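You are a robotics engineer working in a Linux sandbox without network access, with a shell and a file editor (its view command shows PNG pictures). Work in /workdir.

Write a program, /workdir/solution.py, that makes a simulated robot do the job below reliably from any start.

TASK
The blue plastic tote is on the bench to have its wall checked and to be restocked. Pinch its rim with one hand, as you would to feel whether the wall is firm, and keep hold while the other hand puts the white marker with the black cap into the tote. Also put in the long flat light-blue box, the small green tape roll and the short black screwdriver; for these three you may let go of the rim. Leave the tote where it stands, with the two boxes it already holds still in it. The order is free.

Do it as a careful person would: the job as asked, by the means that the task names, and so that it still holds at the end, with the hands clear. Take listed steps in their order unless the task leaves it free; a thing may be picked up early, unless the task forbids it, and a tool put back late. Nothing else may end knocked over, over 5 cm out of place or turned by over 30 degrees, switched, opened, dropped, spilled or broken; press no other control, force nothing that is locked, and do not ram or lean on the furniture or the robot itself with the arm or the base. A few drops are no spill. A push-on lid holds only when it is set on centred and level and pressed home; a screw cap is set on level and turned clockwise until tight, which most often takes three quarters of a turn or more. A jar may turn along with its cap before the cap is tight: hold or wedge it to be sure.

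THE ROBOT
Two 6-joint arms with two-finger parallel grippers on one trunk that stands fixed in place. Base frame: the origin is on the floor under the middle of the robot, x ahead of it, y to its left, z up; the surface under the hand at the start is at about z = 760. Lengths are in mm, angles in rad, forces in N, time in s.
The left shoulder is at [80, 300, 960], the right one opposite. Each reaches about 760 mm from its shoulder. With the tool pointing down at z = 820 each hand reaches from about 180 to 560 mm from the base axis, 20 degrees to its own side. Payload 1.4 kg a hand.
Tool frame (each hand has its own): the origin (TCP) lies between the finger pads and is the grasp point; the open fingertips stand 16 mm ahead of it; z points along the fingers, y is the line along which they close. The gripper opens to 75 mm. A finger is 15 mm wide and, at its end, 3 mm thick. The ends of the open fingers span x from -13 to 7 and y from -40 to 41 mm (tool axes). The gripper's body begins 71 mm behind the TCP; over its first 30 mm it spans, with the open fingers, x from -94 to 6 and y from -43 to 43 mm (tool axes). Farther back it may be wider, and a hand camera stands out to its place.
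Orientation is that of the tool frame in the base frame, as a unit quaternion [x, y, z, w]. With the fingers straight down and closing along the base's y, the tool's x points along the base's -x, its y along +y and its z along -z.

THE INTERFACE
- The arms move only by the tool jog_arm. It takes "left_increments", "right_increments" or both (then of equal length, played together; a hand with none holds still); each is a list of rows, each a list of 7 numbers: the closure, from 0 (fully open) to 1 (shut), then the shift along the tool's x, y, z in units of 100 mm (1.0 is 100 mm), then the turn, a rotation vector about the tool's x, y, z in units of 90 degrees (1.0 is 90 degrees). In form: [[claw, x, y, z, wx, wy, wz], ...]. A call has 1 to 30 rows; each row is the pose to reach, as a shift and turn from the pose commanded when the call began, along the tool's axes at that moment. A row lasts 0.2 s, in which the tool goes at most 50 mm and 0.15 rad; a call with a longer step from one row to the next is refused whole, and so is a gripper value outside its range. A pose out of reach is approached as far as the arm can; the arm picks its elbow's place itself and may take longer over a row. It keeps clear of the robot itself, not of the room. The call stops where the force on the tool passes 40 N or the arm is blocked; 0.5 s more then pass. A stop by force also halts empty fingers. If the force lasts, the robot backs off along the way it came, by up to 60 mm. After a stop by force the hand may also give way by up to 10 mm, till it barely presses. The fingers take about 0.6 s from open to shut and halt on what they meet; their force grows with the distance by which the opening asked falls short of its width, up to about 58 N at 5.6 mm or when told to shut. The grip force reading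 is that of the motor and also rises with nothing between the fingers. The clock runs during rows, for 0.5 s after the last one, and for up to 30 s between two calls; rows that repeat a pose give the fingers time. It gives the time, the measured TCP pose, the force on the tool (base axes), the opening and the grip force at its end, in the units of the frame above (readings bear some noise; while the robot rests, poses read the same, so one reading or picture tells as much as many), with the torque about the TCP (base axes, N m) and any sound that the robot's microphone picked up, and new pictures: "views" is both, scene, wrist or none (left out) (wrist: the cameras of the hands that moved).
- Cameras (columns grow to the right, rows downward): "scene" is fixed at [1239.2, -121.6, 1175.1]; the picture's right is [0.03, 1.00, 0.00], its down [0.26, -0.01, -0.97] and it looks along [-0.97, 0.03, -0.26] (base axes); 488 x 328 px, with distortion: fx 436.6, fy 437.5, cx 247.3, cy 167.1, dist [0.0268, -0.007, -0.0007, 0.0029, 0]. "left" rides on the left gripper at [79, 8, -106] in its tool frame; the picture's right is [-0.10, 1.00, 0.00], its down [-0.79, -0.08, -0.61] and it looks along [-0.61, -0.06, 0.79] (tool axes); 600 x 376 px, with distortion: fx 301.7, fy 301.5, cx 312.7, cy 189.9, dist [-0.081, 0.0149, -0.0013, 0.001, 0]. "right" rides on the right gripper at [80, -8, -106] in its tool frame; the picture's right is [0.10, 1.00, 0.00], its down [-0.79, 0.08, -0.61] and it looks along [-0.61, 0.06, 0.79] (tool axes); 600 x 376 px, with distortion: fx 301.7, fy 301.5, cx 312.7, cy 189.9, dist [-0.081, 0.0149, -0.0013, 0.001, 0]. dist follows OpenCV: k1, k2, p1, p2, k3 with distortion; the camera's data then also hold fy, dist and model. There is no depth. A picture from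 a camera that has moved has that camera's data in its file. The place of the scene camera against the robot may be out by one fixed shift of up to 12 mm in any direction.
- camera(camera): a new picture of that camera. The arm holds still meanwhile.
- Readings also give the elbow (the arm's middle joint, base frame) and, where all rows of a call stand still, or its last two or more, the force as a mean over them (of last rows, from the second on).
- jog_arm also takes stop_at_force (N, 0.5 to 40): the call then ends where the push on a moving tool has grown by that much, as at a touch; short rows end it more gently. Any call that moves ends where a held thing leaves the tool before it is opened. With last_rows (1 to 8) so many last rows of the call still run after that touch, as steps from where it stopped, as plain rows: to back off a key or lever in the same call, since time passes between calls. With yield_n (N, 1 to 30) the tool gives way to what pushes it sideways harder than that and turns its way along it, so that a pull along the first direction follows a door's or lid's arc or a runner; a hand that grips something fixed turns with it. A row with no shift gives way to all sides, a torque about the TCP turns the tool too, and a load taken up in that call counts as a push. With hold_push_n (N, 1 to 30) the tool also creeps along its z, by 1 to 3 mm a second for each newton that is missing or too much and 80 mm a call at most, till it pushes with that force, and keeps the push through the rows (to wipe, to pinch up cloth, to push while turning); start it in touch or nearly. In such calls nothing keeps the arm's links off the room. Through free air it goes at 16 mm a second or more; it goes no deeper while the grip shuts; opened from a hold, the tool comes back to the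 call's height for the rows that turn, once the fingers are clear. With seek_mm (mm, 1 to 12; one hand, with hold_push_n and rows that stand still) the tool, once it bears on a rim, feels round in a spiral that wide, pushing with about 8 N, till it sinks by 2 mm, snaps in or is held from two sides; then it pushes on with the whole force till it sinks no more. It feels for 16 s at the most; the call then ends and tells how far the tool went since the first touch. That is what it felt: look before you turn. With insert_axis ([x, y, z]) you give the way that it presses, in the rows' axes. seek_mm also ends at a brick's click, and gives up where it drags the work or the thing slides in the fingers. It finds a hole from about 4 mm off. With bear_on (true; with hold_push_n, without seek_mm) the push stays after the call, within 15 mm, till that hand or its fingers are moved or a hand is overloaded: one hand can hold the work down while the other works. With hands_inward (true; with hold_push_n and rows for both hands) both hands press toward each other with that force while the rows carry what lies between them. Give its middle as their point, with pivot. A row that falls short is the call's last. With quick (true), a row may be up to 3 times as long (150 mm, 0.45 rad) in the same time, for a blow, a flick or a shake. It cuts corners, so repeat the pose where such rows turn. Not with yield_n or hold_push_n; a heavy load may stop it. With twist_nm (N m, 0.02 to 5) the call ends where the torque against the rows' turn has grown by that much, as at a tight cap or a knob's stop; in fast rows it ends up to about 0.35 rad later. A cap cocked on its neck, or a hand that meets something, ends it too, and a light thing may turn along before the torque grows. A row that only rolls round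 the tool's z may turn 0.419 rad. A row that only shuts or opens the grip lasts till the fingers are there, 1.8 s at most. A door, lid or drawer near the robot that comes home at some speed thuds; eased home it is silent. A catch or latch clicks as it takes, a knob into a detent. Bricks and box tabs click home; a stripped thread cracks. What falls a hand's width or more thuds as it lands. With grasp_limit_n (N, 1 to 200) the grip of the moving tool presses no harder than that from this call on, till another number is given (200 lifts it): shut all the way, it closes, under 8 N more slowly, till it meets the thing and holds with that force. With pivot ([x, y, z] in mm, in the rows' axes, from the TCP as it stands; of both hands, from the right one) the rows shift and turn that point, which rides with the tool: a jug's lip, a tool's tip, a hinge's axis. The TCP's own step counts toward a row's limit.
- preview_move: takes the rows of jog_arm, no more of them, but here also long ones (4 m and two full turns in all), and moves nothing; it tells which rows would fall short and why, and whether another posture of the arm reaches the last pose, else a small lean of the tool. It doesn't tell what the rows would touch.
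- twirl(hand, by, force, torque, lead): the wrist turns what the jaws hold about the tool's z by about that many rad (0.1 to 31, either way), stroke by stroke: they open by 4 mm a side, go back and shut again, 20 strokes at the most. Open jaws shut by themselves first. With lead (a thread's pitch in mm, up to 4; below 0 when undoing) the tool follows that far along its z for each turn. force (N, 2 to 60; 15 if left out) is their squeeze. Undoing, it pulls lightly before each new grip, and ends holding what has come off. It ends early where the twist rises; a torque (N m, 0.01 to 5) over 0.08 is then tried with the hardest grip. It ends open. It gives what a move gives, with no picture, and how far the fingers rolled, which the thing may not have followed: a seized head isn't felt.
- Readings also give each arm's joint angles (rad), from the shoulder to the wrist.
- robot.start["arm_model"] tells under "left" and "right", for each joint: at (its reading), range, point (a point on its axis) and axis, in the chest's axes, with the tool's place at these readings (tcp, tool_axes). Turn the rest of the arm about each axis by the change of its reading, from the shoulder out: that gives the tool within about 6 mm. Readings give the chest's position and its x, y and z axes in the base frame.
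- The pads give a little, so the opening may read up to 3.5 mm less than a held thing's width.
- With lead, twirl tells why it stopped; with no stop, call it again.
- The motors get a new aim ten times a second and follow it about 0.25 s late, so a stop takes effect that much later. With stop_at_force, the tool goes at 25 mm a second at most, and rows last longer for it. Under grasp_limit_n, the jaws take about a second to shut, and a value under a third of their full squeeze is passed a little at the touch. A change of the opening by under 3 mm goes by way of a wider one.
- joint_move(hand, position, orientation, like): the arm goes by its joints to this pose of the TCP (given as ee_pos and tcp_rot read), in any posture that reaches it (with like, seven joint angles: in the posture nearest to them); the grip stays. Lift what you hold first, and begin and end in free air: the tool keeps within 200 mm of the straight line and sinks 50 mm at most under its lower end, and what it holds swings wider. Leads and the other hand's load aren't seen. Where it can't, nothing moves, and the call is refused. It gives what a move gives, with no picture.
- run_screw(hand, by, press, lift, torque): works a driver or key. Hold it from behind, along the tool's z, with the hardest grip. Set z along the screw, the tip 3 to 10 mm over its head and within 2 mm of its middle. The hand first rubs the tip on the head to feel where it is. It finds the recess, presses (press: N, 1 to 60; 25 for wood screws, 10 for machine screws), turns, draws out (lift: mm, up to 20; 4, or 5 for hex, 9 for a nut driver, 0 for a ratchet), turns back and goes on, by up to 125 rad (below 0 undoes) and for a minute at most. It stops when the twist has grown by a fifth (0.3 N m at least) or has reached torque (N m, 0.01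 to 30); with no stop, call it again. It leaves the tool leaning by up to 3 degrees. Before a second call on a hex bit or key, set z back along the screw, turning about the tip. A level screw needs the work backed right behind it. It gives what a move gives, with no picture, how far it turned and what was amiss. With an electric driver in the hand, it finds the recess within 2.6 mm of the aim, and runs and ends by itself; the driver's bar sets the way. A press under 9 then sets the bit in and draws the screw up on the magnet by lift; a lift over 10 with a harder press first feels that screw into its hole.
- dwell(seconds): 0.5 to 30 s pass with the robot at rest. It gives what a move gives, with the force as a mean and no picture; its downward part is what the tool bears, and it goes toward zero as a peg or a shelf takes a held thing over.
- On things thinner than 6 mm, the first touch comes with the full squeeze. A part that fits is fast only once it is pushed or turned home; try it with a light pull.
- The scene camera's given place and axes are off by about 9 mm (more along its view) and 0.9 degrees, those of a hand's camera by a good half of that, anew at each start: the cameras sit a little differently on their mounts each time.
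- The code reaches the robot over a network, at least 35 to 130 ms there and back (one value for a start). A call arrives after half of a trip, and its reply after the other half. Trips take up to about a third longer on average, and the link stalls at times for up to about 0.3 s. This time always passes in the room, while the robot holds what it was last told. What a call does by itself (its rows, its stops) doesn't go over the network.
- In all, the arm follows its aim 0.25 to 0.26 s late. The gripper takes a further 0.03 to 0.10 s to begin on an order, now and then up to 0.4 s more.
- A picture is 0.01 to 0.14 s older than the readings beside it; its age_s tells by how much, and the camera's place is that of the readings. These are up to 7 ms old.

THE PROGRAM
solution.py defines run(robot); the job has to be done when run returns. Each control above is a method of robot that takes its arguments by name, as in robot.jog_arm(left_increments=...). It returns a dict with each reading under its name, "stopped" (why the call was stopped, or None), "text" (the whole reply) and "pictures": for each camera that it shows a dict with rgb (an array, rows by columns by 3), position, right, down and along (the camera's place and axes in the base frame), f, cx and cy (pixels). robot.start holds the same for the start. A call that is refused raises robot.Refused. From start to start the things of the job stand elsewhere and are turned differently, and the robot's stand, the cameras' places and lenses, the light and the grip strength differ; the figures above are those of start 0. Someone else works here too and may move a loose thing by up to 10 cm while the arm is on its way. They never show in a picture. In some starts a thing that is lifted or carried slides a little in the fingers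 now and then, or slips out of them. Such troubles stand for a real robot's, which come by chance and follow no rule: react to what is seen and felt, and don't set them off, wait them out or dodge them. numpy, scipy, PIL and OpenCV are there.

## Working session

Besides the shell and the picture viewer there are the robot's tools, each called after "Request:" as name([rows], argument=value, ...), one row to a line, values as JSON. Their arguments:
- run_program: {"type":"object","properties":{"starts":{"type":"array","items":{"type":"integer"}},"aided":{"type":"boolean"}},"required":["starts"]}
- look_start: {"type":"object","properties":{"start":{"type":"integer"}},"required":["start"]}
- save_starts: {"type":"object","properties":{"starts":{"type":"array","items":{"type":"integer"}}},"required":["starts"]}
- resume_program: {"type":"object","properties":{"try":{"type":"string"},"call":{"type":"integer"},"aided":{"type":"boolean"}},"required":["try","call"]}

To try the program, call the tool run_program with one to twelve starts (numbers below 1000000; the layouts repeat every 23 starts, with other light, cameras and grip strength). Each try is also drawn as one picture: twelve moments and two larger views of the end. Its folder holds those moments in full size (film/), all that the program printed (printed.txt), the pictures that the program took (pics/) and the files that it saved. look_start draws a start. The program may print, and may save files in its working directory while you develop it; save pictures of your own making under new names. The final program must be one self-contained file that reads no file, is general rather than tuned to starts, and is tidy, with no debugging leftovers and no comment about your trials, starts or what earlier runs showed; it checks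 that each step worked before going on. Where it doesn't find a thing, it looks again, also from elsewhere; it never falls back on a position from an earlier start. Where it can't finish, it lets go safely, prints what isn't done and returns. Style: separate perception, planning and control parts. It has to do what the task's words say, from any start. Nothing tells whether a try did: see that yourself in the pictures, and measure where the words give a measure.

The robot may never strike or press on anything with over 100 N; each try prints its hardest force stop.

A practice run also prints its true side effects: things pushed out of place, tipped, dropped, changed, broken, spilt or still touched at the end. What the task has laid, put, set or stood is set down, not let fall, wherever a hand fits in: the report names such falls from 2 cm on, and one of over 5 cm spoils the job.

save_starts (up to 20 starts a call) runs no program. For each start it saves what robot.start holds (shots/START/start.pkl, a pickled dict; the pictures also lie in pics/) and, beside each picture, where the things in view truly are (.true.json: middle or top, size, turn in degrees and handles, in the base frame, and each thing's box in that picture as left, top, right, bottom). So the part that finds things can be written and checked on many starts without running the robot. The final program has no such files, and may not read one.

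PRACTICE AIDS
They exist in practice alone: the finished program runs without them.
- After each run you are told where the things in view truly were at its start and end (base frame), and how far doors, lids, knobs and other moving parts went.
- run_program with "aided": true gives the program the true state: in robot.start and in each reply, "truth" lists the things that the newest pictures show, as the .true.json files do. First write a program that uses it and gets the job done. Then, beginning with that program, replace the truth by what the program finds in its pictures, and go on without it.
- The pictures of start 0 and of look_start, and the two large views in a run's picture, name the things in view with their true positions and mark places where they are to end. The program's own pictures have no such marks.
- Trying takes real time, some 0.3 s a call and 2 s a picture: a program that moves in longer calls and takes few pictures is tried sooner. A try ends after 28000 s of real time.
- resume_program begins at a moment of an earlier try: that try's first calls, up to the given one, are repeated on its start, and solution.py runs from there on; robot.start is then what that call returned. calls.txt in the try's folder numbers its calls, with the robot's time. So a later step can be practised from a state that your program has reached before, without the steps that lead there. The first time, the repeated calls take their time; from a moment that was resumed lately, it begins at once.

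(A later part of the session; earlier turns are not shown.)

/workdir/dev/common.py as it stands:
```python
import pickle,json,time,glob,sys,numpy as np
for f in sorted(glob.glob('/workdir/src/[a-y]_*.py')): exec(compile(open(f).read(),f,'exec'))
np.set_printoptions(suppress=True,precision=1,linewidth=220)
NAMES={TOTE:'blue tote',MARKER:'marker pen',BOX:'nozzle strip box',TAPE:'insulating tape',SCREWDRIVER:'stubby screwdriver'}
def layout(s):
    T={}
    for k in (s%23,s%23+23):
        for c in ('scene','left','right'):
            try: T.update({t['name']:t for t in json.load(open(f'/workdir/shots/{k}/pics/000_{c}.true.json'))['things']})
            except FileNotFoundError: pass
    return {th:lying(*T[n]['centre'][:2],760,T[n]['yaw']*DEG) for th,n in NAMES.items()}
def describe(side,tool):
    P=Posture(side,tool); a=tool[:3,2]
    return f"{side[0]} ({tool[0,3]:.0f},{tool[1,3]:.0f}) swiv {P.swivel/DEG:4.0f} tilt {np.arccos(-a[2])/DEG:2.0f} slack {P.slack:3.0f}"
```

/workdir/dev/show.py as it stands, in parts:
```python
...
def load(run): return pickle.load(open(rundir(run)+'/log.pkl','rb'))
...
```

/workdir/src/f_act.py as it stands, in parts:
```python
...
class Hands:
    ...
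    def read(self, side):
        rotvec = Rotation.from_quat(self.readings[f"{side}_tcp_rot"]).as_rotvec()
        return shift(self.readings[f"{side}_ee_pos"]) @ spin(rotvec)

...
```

View /workdir/dev/z.png

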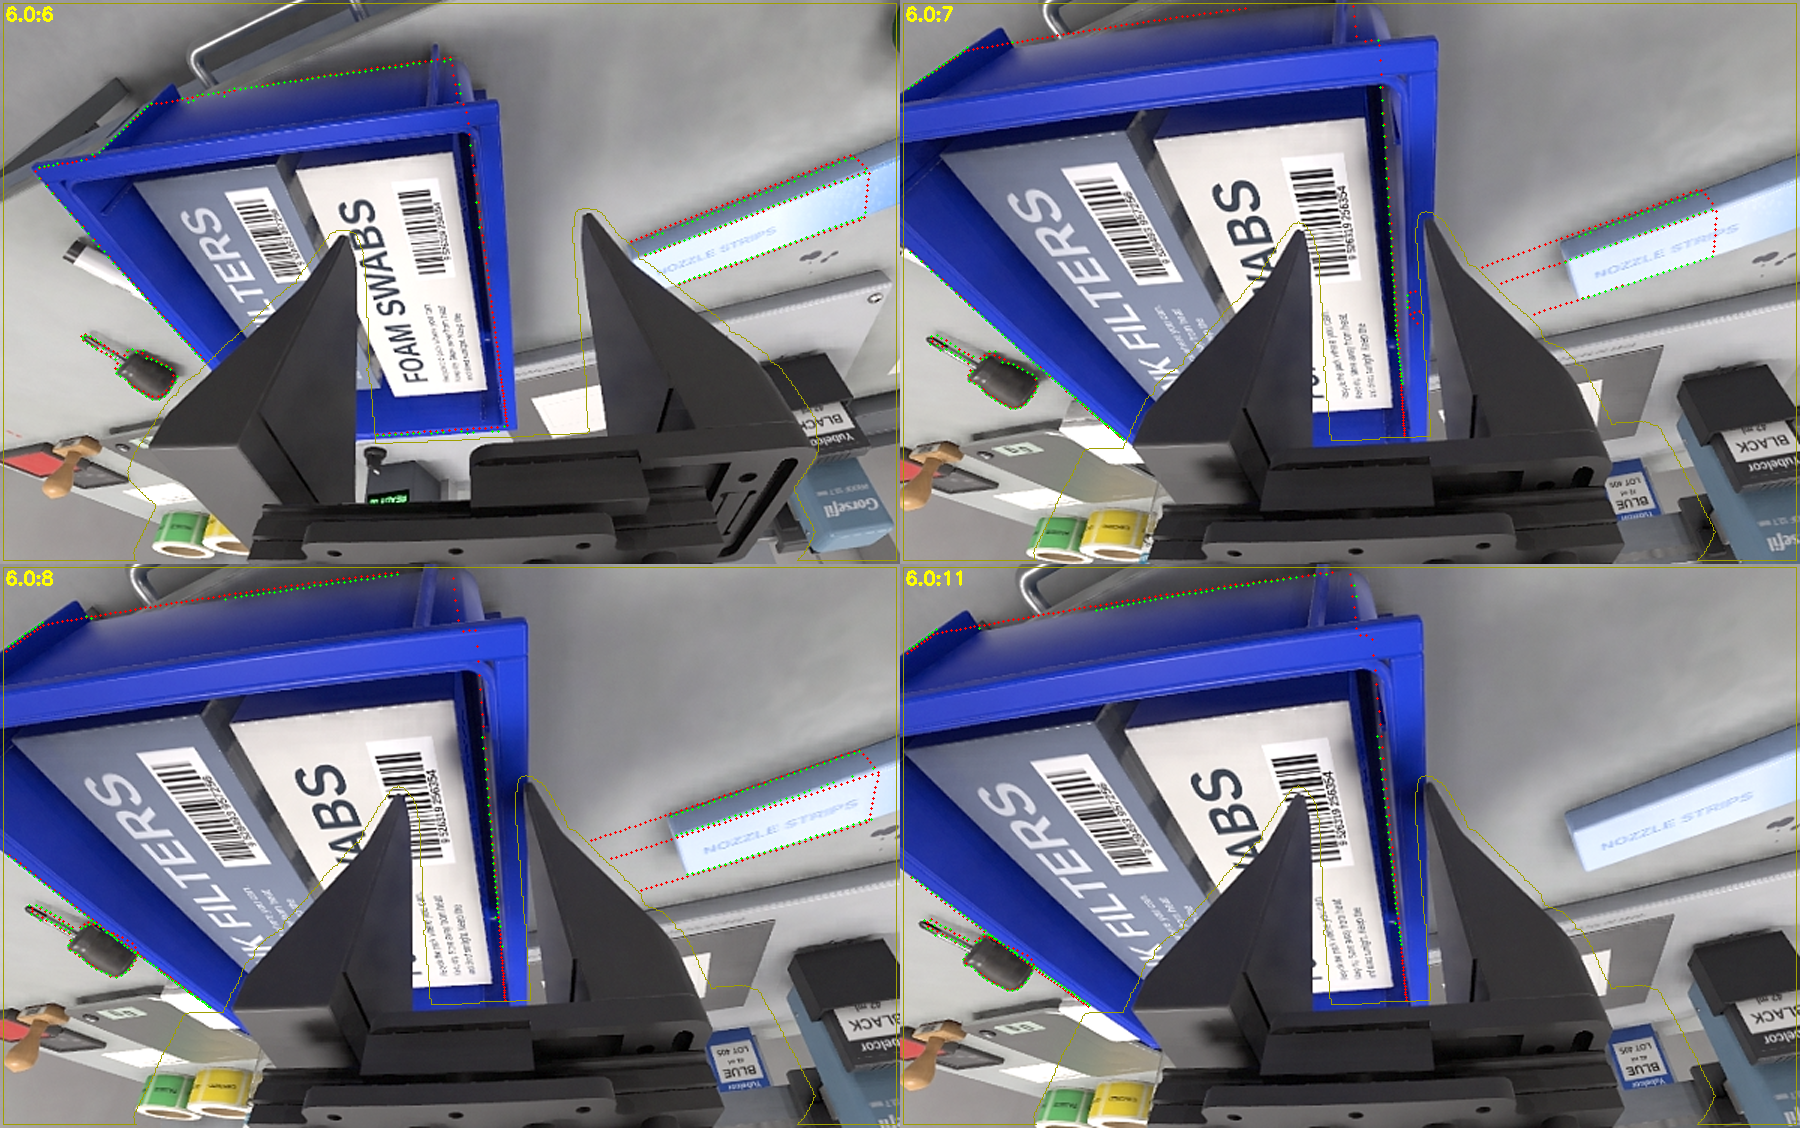

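View /workdir/runs/006_start0/film.png

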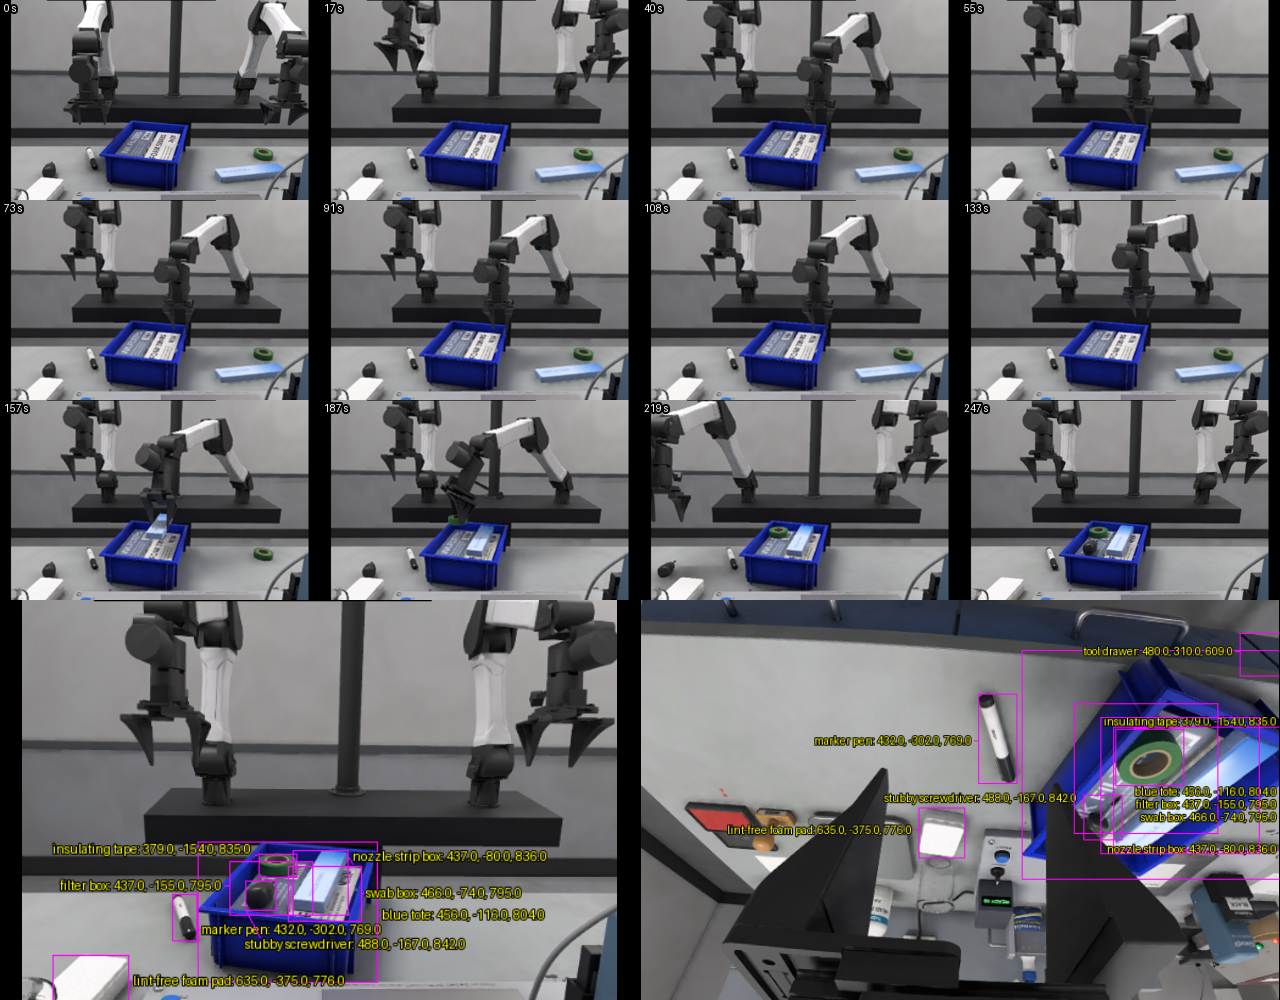

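```bash
cd /workdir; cat dev/camerr.py; python - <<'E'
exec(open('/workdir/dev/show.py').read())
log=load('6.0')
o=log['obs'][7]
for t in o['truth']: print(t)
E
grep -n -B14 -A1 '!!' runs/006_start18/trace.txt | cut -c1-200 | head -70
```

```text
import json,pickle,numpy as np,cv2
from scipy.optimize import least_squares
from scipy.spatial.transform import Rotation as Ro
def proj(P,p,R,pos):
    K=np.array([[p['f'],0,p['cx']],[0,p['fy'],p['cy']],[0,0,1]])
    Q=(P-pos)@R
    return cv2.projectPoints(Q,np.zeros(3),np.zeros(3),K,np.array(p['dist'],float))[0][:,0]
def corners(t):
    s=np.array(t['size'])/2
    c=np.array([[a,b,d] for a in(-1,1) for b in(-1,1) for d in (-1,1)])*s
    if t['name']=='insulating tape':
        a=np.linspace(0,6.283,60); c=np.array([[31*np.cos(x),31*np.sin(x),z] for x in a for z in(-9.5,9.5)])
    return Ro.from_euler('z',t['yaw'],degrees=True).apply(c)+t['centre']
for s in range(0,12):
    st=pickle.load(open(f'shots/{s}/start.pkl','rb'))
    for cam in ['scene','left','right']:
        p=st['pictures'][cam]
        d=json.load(open(f'shots/{s}/pics/000_{cam}.true.json'))
        R=np.array([p['right'],p['down'],p['along']]).T
        out=[]
        for t in d['things']:
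            if 'box' in t and t['name'] in ['marker pen','nozzle strip box','insulating tape','stubby screwdriver','swab box']:
                uv=proj(corners(t),p,R,p['position'])
                b=np.r_[uv.min(0),uv.max(0)]
                out.append(f"{t['name'][:6]} {np.round(np.array(t['box'])-b).astype(int)}")
        print(s,cam,round(p['f']),p['cx'],p['cy'],' '.join(out))
{'name': 'marker pen', 'centre': [432.0, -302.0, 769.0], 'size': [135.0, 20.0, 18.0], 'yaw': 20.0, 'tilt': 0, 'foot_top_z': [760.0, 778.0]}
{'name': 'blue tote', 'centre': [455.0, -116.0, 804.0], 'size': [208.0, 284.0, 88.0], 'yaw': 77.0, 'tilt': 0, 'foot_top_z': [760.0, 848.0]}
{'name': 'nozzle strip box', 'centre': [526.0, 177.0, 770.0], 'size': [205.0, 46.0, 20.0], 'yaw': 100.0, 'tilt': 0, 'foot_top_z': [760.0, 780.0]}
{'name': 'insulating tape', 'centre': [405.0, 265.0, 769.0], 'size': [62.0, 62.0, 19.0], 'yaw': -84.0, 'tilt': 0, 'foot_top_z': [760.0, 779.0]}
{'name': 'stubby screwdriver', 'centre': [498.0, -407.0, 776.0], 'size': [95.0, 36.0, 33.0], 'yaw': -164.0, 'tilt': 0, 'foot_top_z': [760.0, 793.0], 'handles': [[523.0, -400.0, 776.0]]}
{'name': 'swab box', 'centre': [465.0, -74.0, 795.0], 'size': [220.0, 78.0, 62.0], 'yaw': 167.0, 'tilt': 0, 'foot_top_z': [764.0, 826.0]}
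{'name': 'filter box', 'centre': [435.0, -156.0, 795.0], 'size': [210.0, 78.0, 62.0], 'yaw': 167.0, 'tilt': 0, 'foot_top_z': [764.0, 826.0]}
{'name': 'cartridge drawer', 'centre': [480.0, -140.0, 609.0], 'handles': [[307.0, -140.0, 650.0]], 'moves': 'slides', 'axis': [-1.0, 0.0, 0.0], 'now': 0.0, 'shut_open': [0.0, 340.0]}
{'name': 'proof sheet', 'centre': [740.0, 30.0, 782.0], 'corners': [[794.0, -43.0, 782.0], [791.0, 105.0, 782.0], [686.0, 103.0, 782.0], [689.0, -45.0, 782.0]], 'top_z': 783.0, 'own_corners': [[686.0, 103.0, 782.0], [689.0, -45.0, 782.0], [794.0, -43.0, 782.0], [791.0, 105.0, 782.0]], 'lies_open': 1.0}
{'name': 'blue print button', 'centre': [685.0, -262.0, 788.0], 'handles': [[685.0, -262.0, 795.0]], 'moves': 'slides', 'axis': [0.0, 0.0, -1.0], 'now': -0.0, 'shut_open': [0.0, 4.0]}
{'name': 'ink cartridge', 'centre': [727.0, 210.0, 835.0], 'size': [60.0, 20.0, 90.0], 'yaw': -90.0, 'tilt': 0, 'foot_top_z': [790.0, 880.0]}
{'name': 'lint-free foam pad', 'centre': [635.0, -375.0, 776.0], 'corners': [[684.0, -353.0, 763.0], [596.0, -338.0, 763.0], [586.0, -397.0, 777.0], [674.0, -412.0, 789.0]], 'top_z': 792.0}
{'name': 'tool drawer', 'centre': [480.0, 310.0, 609.0], 'handles': [[307.0, 310.0, 650.0]], 'moves': 'slides', 'axis': [-1.0, 0.0, 0.0], 'now': 0.0, 'shut_open': [0.0, 340.0]}
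{'name': 'proof printer power switch', 'centre': [750.0, -262.0, 790.0], 'handles': [[750.0, -262.0, 796.0]], 'moves': 'turns', 'axis': [0.0, 0.0, -1.0], 'pivot': [750.0, -262.0, 780.0], 'now': 90.0, 'shut_open': [0.0, 90.0]}
119-    obs14 left hand err [-3.2  4.1 -3.7] [-1.2  0.5  1.7] change [-2.6 -1.3  0.4] [0.1 0.2 0.3]
120-  #59 t97.6 l n5 d[-16.3  12.2 109.8]  -> [589.8, 336.9, 829.5] gap 74.9 ff 0.1 F [-7.3, 0.7, 1.0] 
121-  #60 t98.4 l n1 d[0. 0. 0.]  -> [589.7, 336.8, 829.6] gap 74.9 ff 0.1 F [-2.2, 0.0, 1.6] 
122-      SEE light-bl 760 at [595.3 327.7] 94 err [3.3 1.7] -0.4 | s1.00 v0.66 st1.0;
123-    obs15 left hand err [-0.3  4.6 -3.4] [-1.4  0.1  1.6] change [ 2.9 -1.   0.5] [-0.2 -0.3 -0.1]
124-  #61 t99.4 l n1 d[-0.9 -3.5 17.3]  -> [585.0, 332.2, 807.3] gap 74.9 ff 0.2 F [6.2, -0.2, 1.9] 
125-  #62 t100.2 l n1 d[0.8 3.1 4.1]  -> [589.4, 331.9, 804.5] gap 74.9 ff 0.1 F [1.9, -0.2, 0.7] 
126-  #63 t101.6 l n1 d[ 4.1 -3.2 18.4] F -> [589.1, 333.2, 788.9] gap 74.8 ff 0.1 F [-5.8, 0.0, 2.2] 
127-  #64 t102.4 l n1 d[0. 0. 0.]  -> [589.2, 332.9, 789.2] gap 74.8 ff 0.1 F [0.1, 0.2, 2.8] 
128-      SEE light-bl 760 at [596.  327.2] 94 err [4.  1.2] -0.5 | s0.96 v0.64 st0.9;
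129-    obs16 left hand err [ 1.6  4.9 -4.4] [-1.5 -0.2  1.5] change [ 2.2 -0.5 -1. ] [-0.1 -0.3 -0. ]
130-  #65 t103.4 l n1 d[-1.3 -1.2  9.7] F -> [589.2, 332.2, 789.2] gap 74.8 ff 0.1 F [-5.1, 0.7, 5.0] 
131-  #66 t104.4 l n1 d[-0.6 -1.2  9.6] F -> [589.3, 331.2, 788.7] gap 74.6 ff 0.0 F [-13.3, -0.5, 6.4] 
132-  #67 t106.0 l n5 d[ -19.9    2.9 -123.6]  -> [578.1, 331.1, 878.2] gap 75.1 ff 0.1 F [2.5, -0.1, -2.7] 
133:!! the fingers didn't get down round the light-blue box
134-== pick_up light-blue box left cost 3.5 spot [48.  0.] -90 tilt 10 slack 40 goal [422.   -8.  850.5]
--
142-  #72 t117.3 l n1 d[0. 0. 0.]  -> [593.6, 319.7, 841.1] gap 75.1 ff 0.0 F [0.2, -0.8, 1.6] 
143-      SEE light-bl 760 at [596.2 327. ] 93 err [4.2 1. ] -0.5 | s1.00 v0.65 st0.6;
144-      SEE tape rol 760 at [427.4 464.8] -1 err [3.4 4.8] 56.1 | s0.94 v0.57 st0.5;
145-    obs18 left hand err [ 1.  -4.  -4.7] [1.5 1.  1.3] change [ 1.   0.5 -0.1] [0.3 0.5 0.1]
146-  #73 t118.3 l n1 d[ 2.1  6.7 29. ]  -> [587.3, 322.2, 808.1] gap 75.1 ff 0.1 F [-11.0, -1.1, 0.8] 
147-  #74 t119.1 l n1 d[ 1.2 -2.9  5.8]  -> [593.4, 323.1, 805.1] gap 75.1 ff 0.1 F [-4.7, 0.0, 0.7] 
148-  #75 t120.0 l n1 d[1.3 3.3 4.1]  -> [590.6, 323.1, 798.4] gap 75.1 ff 0.1 F [7.7, -0.1, 0.8] 
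149-  #76 t121.1 l n1 d[ 3.3  1.8 13.4] F -> [590.8, 322.7, 789.4] gap 75.0 ff 0.0 F [-0.9, -0.7, 3.0] 
150-  #77 t121.9 l n1 d[0. 0. 0.]  -> [590.8, 322.7, 789.3] gap 75.0 ff 0.1 F [-1.3, -0.7, 3.3] 
151-      SEE light-bl 760 at [596.5 326.9] 93 err [4.5 0.9] -0.6 | s0.99 v0.64 st0.3;
152-    obs19 left hand err [ 1.4 -3.9 -5.1] [1.6 0.9 1.1] change [ 0.8  0.7 -0.6] [ 0.   0.2 -0.1]
153-  #78 t123.0 l n1 d[ 1.5  0.8 10. ] F -> [590.9, 323.0, 788.9] gap 75.1 ff 0.0 F [-8.5, -0.1, 5.1] 
154-  #79 t123.9 l n1 d[1.7 0.9 9.6] F -> [590.9, 323.6, 788.4] gap 75.1 ff 0.0 F [-2.8, -0.6, 7.9] 
155-  #80 t125.5 l n5 d[ -23.4   -6.2 -122.3]  -> [580.1, 321.6, 870.1] gap 75.0 ff 0.0 F [6.4, -0.2, -1.9] 
156:!! the fingers didn't get down round the light-blue box
157-== pick_up light-blue box left cost 3.5 spot [48.  0.] 90 tilt 10 slack 40 goal [422.   -8.3 850.5]
--
206-      SEE tape rol 760 at [428.1 464.2] 0 err [4.1 4.2] 57.2 | s1.00 v1.00 st0.6;
207-    obs26 left hand err [-6.1  0.6 -1. ] [ 0.4 -1.3  1.2] change [ 0.5  1.6 -0.4] [0.1 0.  0. ]
208-  #110 t169.4 l n1 d[12.9 -0.3 13.9]  -> [414.3, 455.6, 804.8] gap 74.8 ff 0.1 F [-2.6, 0.5, 1.8] 
209-  #111 t170.2 l n1 d[3.1 0.1 7.4]  -> [416.4, 456.8, 797.0] gap 74.8 ff 0.0 F [0.6, 1.8, 0.8] 
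210-  #112 t171.5 l n1 d[10.4  0.2 13.6] F -> [414.2, 455.7, 779.7] gap 74.8 ff 0.0 F [-3.6, -0.3, 2.1] 
211-  #113 t172.3 l n1 d[0. 0. 0.]  -> [414.1, 455.8, 779.7] gap 74.8 ff 0.1 F [-1.0, 1.2, 2.6] 
212-      SEE tape rol 760 at [428.3 464. ] 1 err [4.3 4. ] 57.6 | s0.92 v0.95 st0.7;
213-    obs27 left hand err [-6.4  1.9 -1.2] [ 0.6 -1.3  1.1] change [ 0.1  1.7 -0.5] [ 0.1  0.  -0.1]
214-  #114 t173.1 l n1 d[ 1.5 -2.1  5.2] F -> [413.1, 454.0, 774.3] gap 74.8 ff 0.2 F [-4.8, -0.6, 3.6] 
215-  #115 t173.9 l n1 d[-3.  -1.1  1.6] F -> [413.5, 454.0, 774.2] gap 74.8 ff 0.0 F [-5.3, -1.8, 1.9] 
216-  #116 t176.1 l n4 d[0. 0. 0.]  -> [417.4, 456.5, 773.8] gap 61.3 ff 22.1 F [-2.2, -1.0, 2.6] 
217-  #117 t178.4 l n4 d[-62.    0.1 -90.3]  -> [416.7, 455.5, 874.4] gap 37.4 ff 0.1 F [-4.6, -2.0, -0.8] stopped in row 4 (left hand): the held thing left the tool; the commanded pose is now the mea
218-  #118 t179.8 l n2 d[0. 0. 0.]  -> [416.8, 455.3, 874.6] gap 75.0 ff 0.0 F [-0.5, 0.2, 0.6] 
219-  #119 t180.8 l n2 d[-21.5   0.1 -32.3]  -> [415.6, 455.4, 907.7] gap 75.0 ff 0.0 F [2.3, 1.0, -2.9] 
220:!! it isn't between the fingers
221-  #120 t182.8 l n7 d[  73.1  -34.8 -188.9]  -> [296.9, 339.0, 1027.1] gap 75.0 ff 0.1 F [2.4, 1.4, -0.2] 
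```

```bash
cd /workdir; python dev/show.py 6.18:15 6.18:16 6.18:19 6.18:22 6.18:27 6.18:28; sed -n 157,186p runs/006_start18/trace.txt | cut -c1-200; sed -n 221,250p runs/006_start18/trace.txt | cut -c1-200
```

```text
== pick_up light-blue box left cost 3.5 spot [48.  0.] 90 tilt 10 slack 40 goal [422.   -8.3 850.5]
  #81 t127.1 l n2 d[ -8.4  10.2 -43. ]  -> [566.3, 321.5, 914.8] gap 75.0 ff 0.1 F [0.1, -0.4, -2.3] 
  #82 t133.4 l n29 d[-50.6  -3.   -0.5]  -> [567.1, 371.4, 927.8] gap 75.0 ff 0.0 F [5.6, -0.6, -0.4] 
  #83 t134.2 l n1 d[0. 0. 0.]  -> [567.1, 371.4, 927.8] gap 75.0 ff 0.0 F [4.7, 0.5, 0.2] 
      SEE blue tot 760 at [441.4 -52.4] 107 err [ 0.4 -3.4] 0.2 | s0.87 v0.22 st0.5;
      SEE light-bl 760 at [596.6 327. ] 93 err [4.6 1. ] -0.7 | s1.00 v0.70 st0.3;
    obs20 left hand err [-3.2  5.5 -4.4] [-1.4  0.2  2.1] change [-2.  -0.9 -0.1] [0.1 0.1 0.4]
  #84 t135.9 l n5 d[-18.5   5.3 110.7]  -> [589.8, 336.6, 838.2] gap 75.0 ff 0.0 F [-2.9, -0.6, 1.1] 
  #85 t136.7 l n1 d[0. 0. 0.]  -> [589.7, 336.1, 838.1] gap 75.0 ff 0.0 F [1.0, 0.2, 0.5] 
      SEE light-bl 760 at [596.8 326.7] 93 err [4.8 0.7] -0.7 | s1.00 v0.65 st0.7;
    obs21 left hand err [-0.6  5.7 -3.8] [-1.5 -0.1  1.8] change [ 2.4 -1.1  0.5] [-0.  -0.2 -0.1]
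  #86 t137.5 l n1 d[ 0.7 -4.4 26.2]  -> [586.5, 332.7, 809.7] gap 75.0 ff 0.1 F [0.1, 0.4, 1.6] 
  #87 t138.3 l n1 d[0.2 1.6 7.1]  -> [591.1, 331.2, 807.0] gap 75.0 ff 0.1 F [-6.2, 1.1, 1.6] 
  #88 t139.1 l n1 d[ 1.9 -2.9  5.7]  -> [589.5, 331.3, 799.6] gap 75.0 ff 0.1 F [0.6, 0.7, 1.7] 
  #89 t140.3 l n1 d[ 3.3 -2.5 14.3] F -> [587.4, 331.6, 788.1] gap 74.9 ff 0.1 F [-2.7, -0.8, 2.7] 
  #90 t141.1 l n1 d[0. 0. 0.]  -> [587.4, 331.6, 788.1] gap 74.9 ff 0.2 F [-3.0, 0.3, 2.0] 
      SEE light-bl 760 at [597.1 326.5] 93 err [5.1 0.5] -0.7 | s0.98 v0.64 st0.8;
    obs22 left hand err [ 1.4  5.9 -4.3] [-1.6 -0.4  1.7] change [ 2.3 -0.5 -0.5] [-0.1 -0.3 -0.1]
  #91 t142.1 l n1 d[-0.8  0.9  8.8] F -> [587.2, 330.6, 787.1] gap 74.9 ff 0.1 F [-9.6, -0.9, 3.8] 
  #92 t143.0 l n1 d[0.  1.3 7.7] F -> [586.9, 330.3, 779.3] gap 75.2 ff 0.0 F [-10.2, 0.5, 5.9] 
  #93 t145.8 l n4 d[0. 0. 0.]  -> [587.2, 330.7, 778.0] gap 46.8 ff 22.3 F [2.5, 0.6, 6.2] 
  #94 t147.2 l n4 d[ -17.1    9.2 -103.5]  -> [582.4, 330.1, 850.3] gap 46.8 ff 21.8 F [-6.2, 0.3, -3.1] 
== set_down light-blue box left cost 3.5 spot [48.  0.] 90 tilt 10 slack 40 goal [422.2  -8.7 850.5]
  #95 t151.0 l n16 d[-321.7 -188.9    5.1]  -> [420.9, -3.4, 896.5] gap 46.8 ff 21.9 F [-4.7, 4.6, -1.7] 
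  #96 t151.8 l n1 d[0. 0. 0.]  -> [420.7, -3.7, 896.5] gap 46.8 ff 21.9 F [-5.4, 3.8, -2.2] 
    in hand light-blue box [-4.9 -0.1  1.3] [ 0.   0.6 -0.5]
      SEE blue tot 760 at [441.5 -52.6] 107 err [ 0.5 -3.6] 0.2 | s1.00 v0.33 st0.6;
    obs23 left hand err [-4.2 -3.5 -0.6] [ 1.1 -0.2  0.8] change [-1.   0.3  2.9] [-0.2  0.6 -0.4]
  #97 t152.7 l n1 d[ 6.2 -1.3 10.3]  -> [418.3, -5.3, 887.2] gap 46.8 ff 21.8 F [-4.5, 5.0, -1.7] 
  #98 t153.4 l n1 d[ 3.2 -0.5  9.7]  -> [418.4, -5.8, 876.5] gap 46.8 ff 22.2 F [5.8, -5.8, 0.6] 
  #120 t182.8 l n7 d[  73.1  -34.8 -188.9]  -> [296.9, 339.0, 1027.1] gap 75.0 ff 0.1 F [2.4, 1.4, -0.2] 
  #121 t183.6 l n1 d[0. 0. 0.]  -> [296.9, 339.0, 1027.1] gap 75.0 ff 0.0 F [-0.5, 1.7, -1.6] 
      SEE tape rol 760 at [427.1 466.6] 1 err [6.1 4.6] 55.1 | s1.00 v1.00 st0.4; s1.00 v1.00 st0.7;
    obs28 left hand err [-4.1 -0.3 -0.9] [ 0.7 -1.3  1.2] change [0.1 0.  0.3] [ 0.1  0.1 -0. ]
== pick_up tape roll left cost 1.6 spot [-48. -66.] -150 tilt 35 slack 40 goal [511.7 -73.  845.1]
  #122 t185.7 l n5 d[-12.6  77.2 113.8]  -> [300.2, 425.7, 926.8] gap 75.0 ff 0.0 F [2.4, 0.0, 2.6] 
  #123 t186.4 l n1 d[0. 0. 0.]  -> [300.1, 425.7, 926.7] gap 75.0 ff 0.1 F [1.4, 0.0, 1.5] 
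      SEE tape rol 760 at [426.8 467.3] 4 err [5.8 5.3] 58.0 | s1.00 v1.00 st0.5;
    obs29 left hand err [-5.9  1.4 -0.6] [ 0.  -1.4  1.5] change [ 0.  -0.3 -0.1] [ 0.1  0.  -0.1]
  #124 t188.7 l n8 d[-37.3   1.8 155.5]  -> [413.5, 460.9, 821.5] gap 75.0 ff 0.1 F [0.8, 1.1, 3.1] 
  #125 t189.5 l n1 d[0. 0. 0.]  -> [413.5, 460.8, 821.5] gap 75.0 ff 0.0 F [1.0, 1.3, 2.6] 
      SEE tape rol 760 at [427.6 465.3] 3 err [6.6 3.3] 57.3 | s1.00 v1.00 st0.6;
    obs30 left hand err [-7.2  1.8 -0.9] [ 0.3 -1.4  1.4] change [-0.1  1.  -0.2] [0.2 0.  0. ]
  #126 t190.3 l n1 d[ 9.8 -1.9 12.9]  -> [412.8, 458.7, 805.1] gap 75.0 ff 0.0 F [0.1, 1.4, 4.1] 
  #127 t191.1 l n1 d[ 4.4 -0.2  7.5]  -> [413.3, 459.0, 796.0] gap 75.0 ff 0.2 F [-3.9, -1.5, 1.8] 
  #128 t192.3 l n1 d[ 9.4 -0.2 13.7] F -> [413.9, 459.4, 779.1] gap 75.0 ff 0.0 F [0.6, 0.8, 2.0] 
  #129 t193.1 l n1 d[0. 0. 0.]  -> [413.5, 458.5, 779.1] gap 75.0 ff 0.0 F [0.2, 0.9, 1.7] 
      SEE tape rol 760 at [427.8 464.9] 3 err [6.8 2.9] 56.9 | s0.93 v0.98 st0.5;
    obs31 left hand err [-7.5  1.9 -0.9] [ 0.4 -1.4  1.3] change [-0.   0.3 -0.2] [ 0.1  0.  -0.1]
  #130 t194.0 l n1 d[ 2.9 -0.4  4. ] F -> [412.7, 458.3, 775.0] gap 75.0 ff 0.1 F [-1.0, -0.1, 1.7] 
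  #131 t196.2 l n4 d[0. 0. 0.]  -> [413.6, 458.3, 774.7] gap 59.7 ff 23.4 F [-2.0, -0.4, 1.7] 
  #132 t197.6 l n4 d[-60.8  -0.6 -89.7]  -> [409.8, 455.8, 871.1] gap 59.7 ff 23.2 F [-3.8, -1.7, -4.0] 
== set_down tape roll left cost 1.6 spot [-48. -66.] -150 tilt 35 slack 40 goal [511.7 -73.  845.1]
  #133 t201.8 l n18 d[  68.9 -528.6  -50.4]  -> [508.5, -66.1, 889.9] gap 59.7 ff 22.9 F [-7.7, 6.8, -2.0] 
  #134 t202.6 l n1 d[0. 0. 0.]  -> [509.0, -66.7, 889.7] gap 59.7 ff 23.1 F [-6.2, 3.8, -1.1] 
    in hand tape roll [-0.9  0.1 -0.5] [ 0.4 -0.2  0. ]
      SEE blue tot 760 at [441.8 -53.6] 107 err [ 0.8 -4.6] 0.2 | s0.99 v0.21 st0.8;
    obs32 left hand err [-3.7 -1.4  1. ] [ 0.4 -0.9  1.4] change [ 3.8 -1.9  3.2] [0.2 0.7 0.1]
  #135 t203.5 l n1 d[ 3.4 -1.7  9.5]  -> [508.2, -69.0, 879.6] gap 59.7 ff 23.3 F [-5.3, 3.8, -0.4] 
  #136 t204.3 l n1 d[3.1 0.6 7.5]  -> [511.4, -70.9, 874.2] gap 59.7 ff 23.1 F [0.0, -0.8, 1.9] 
```

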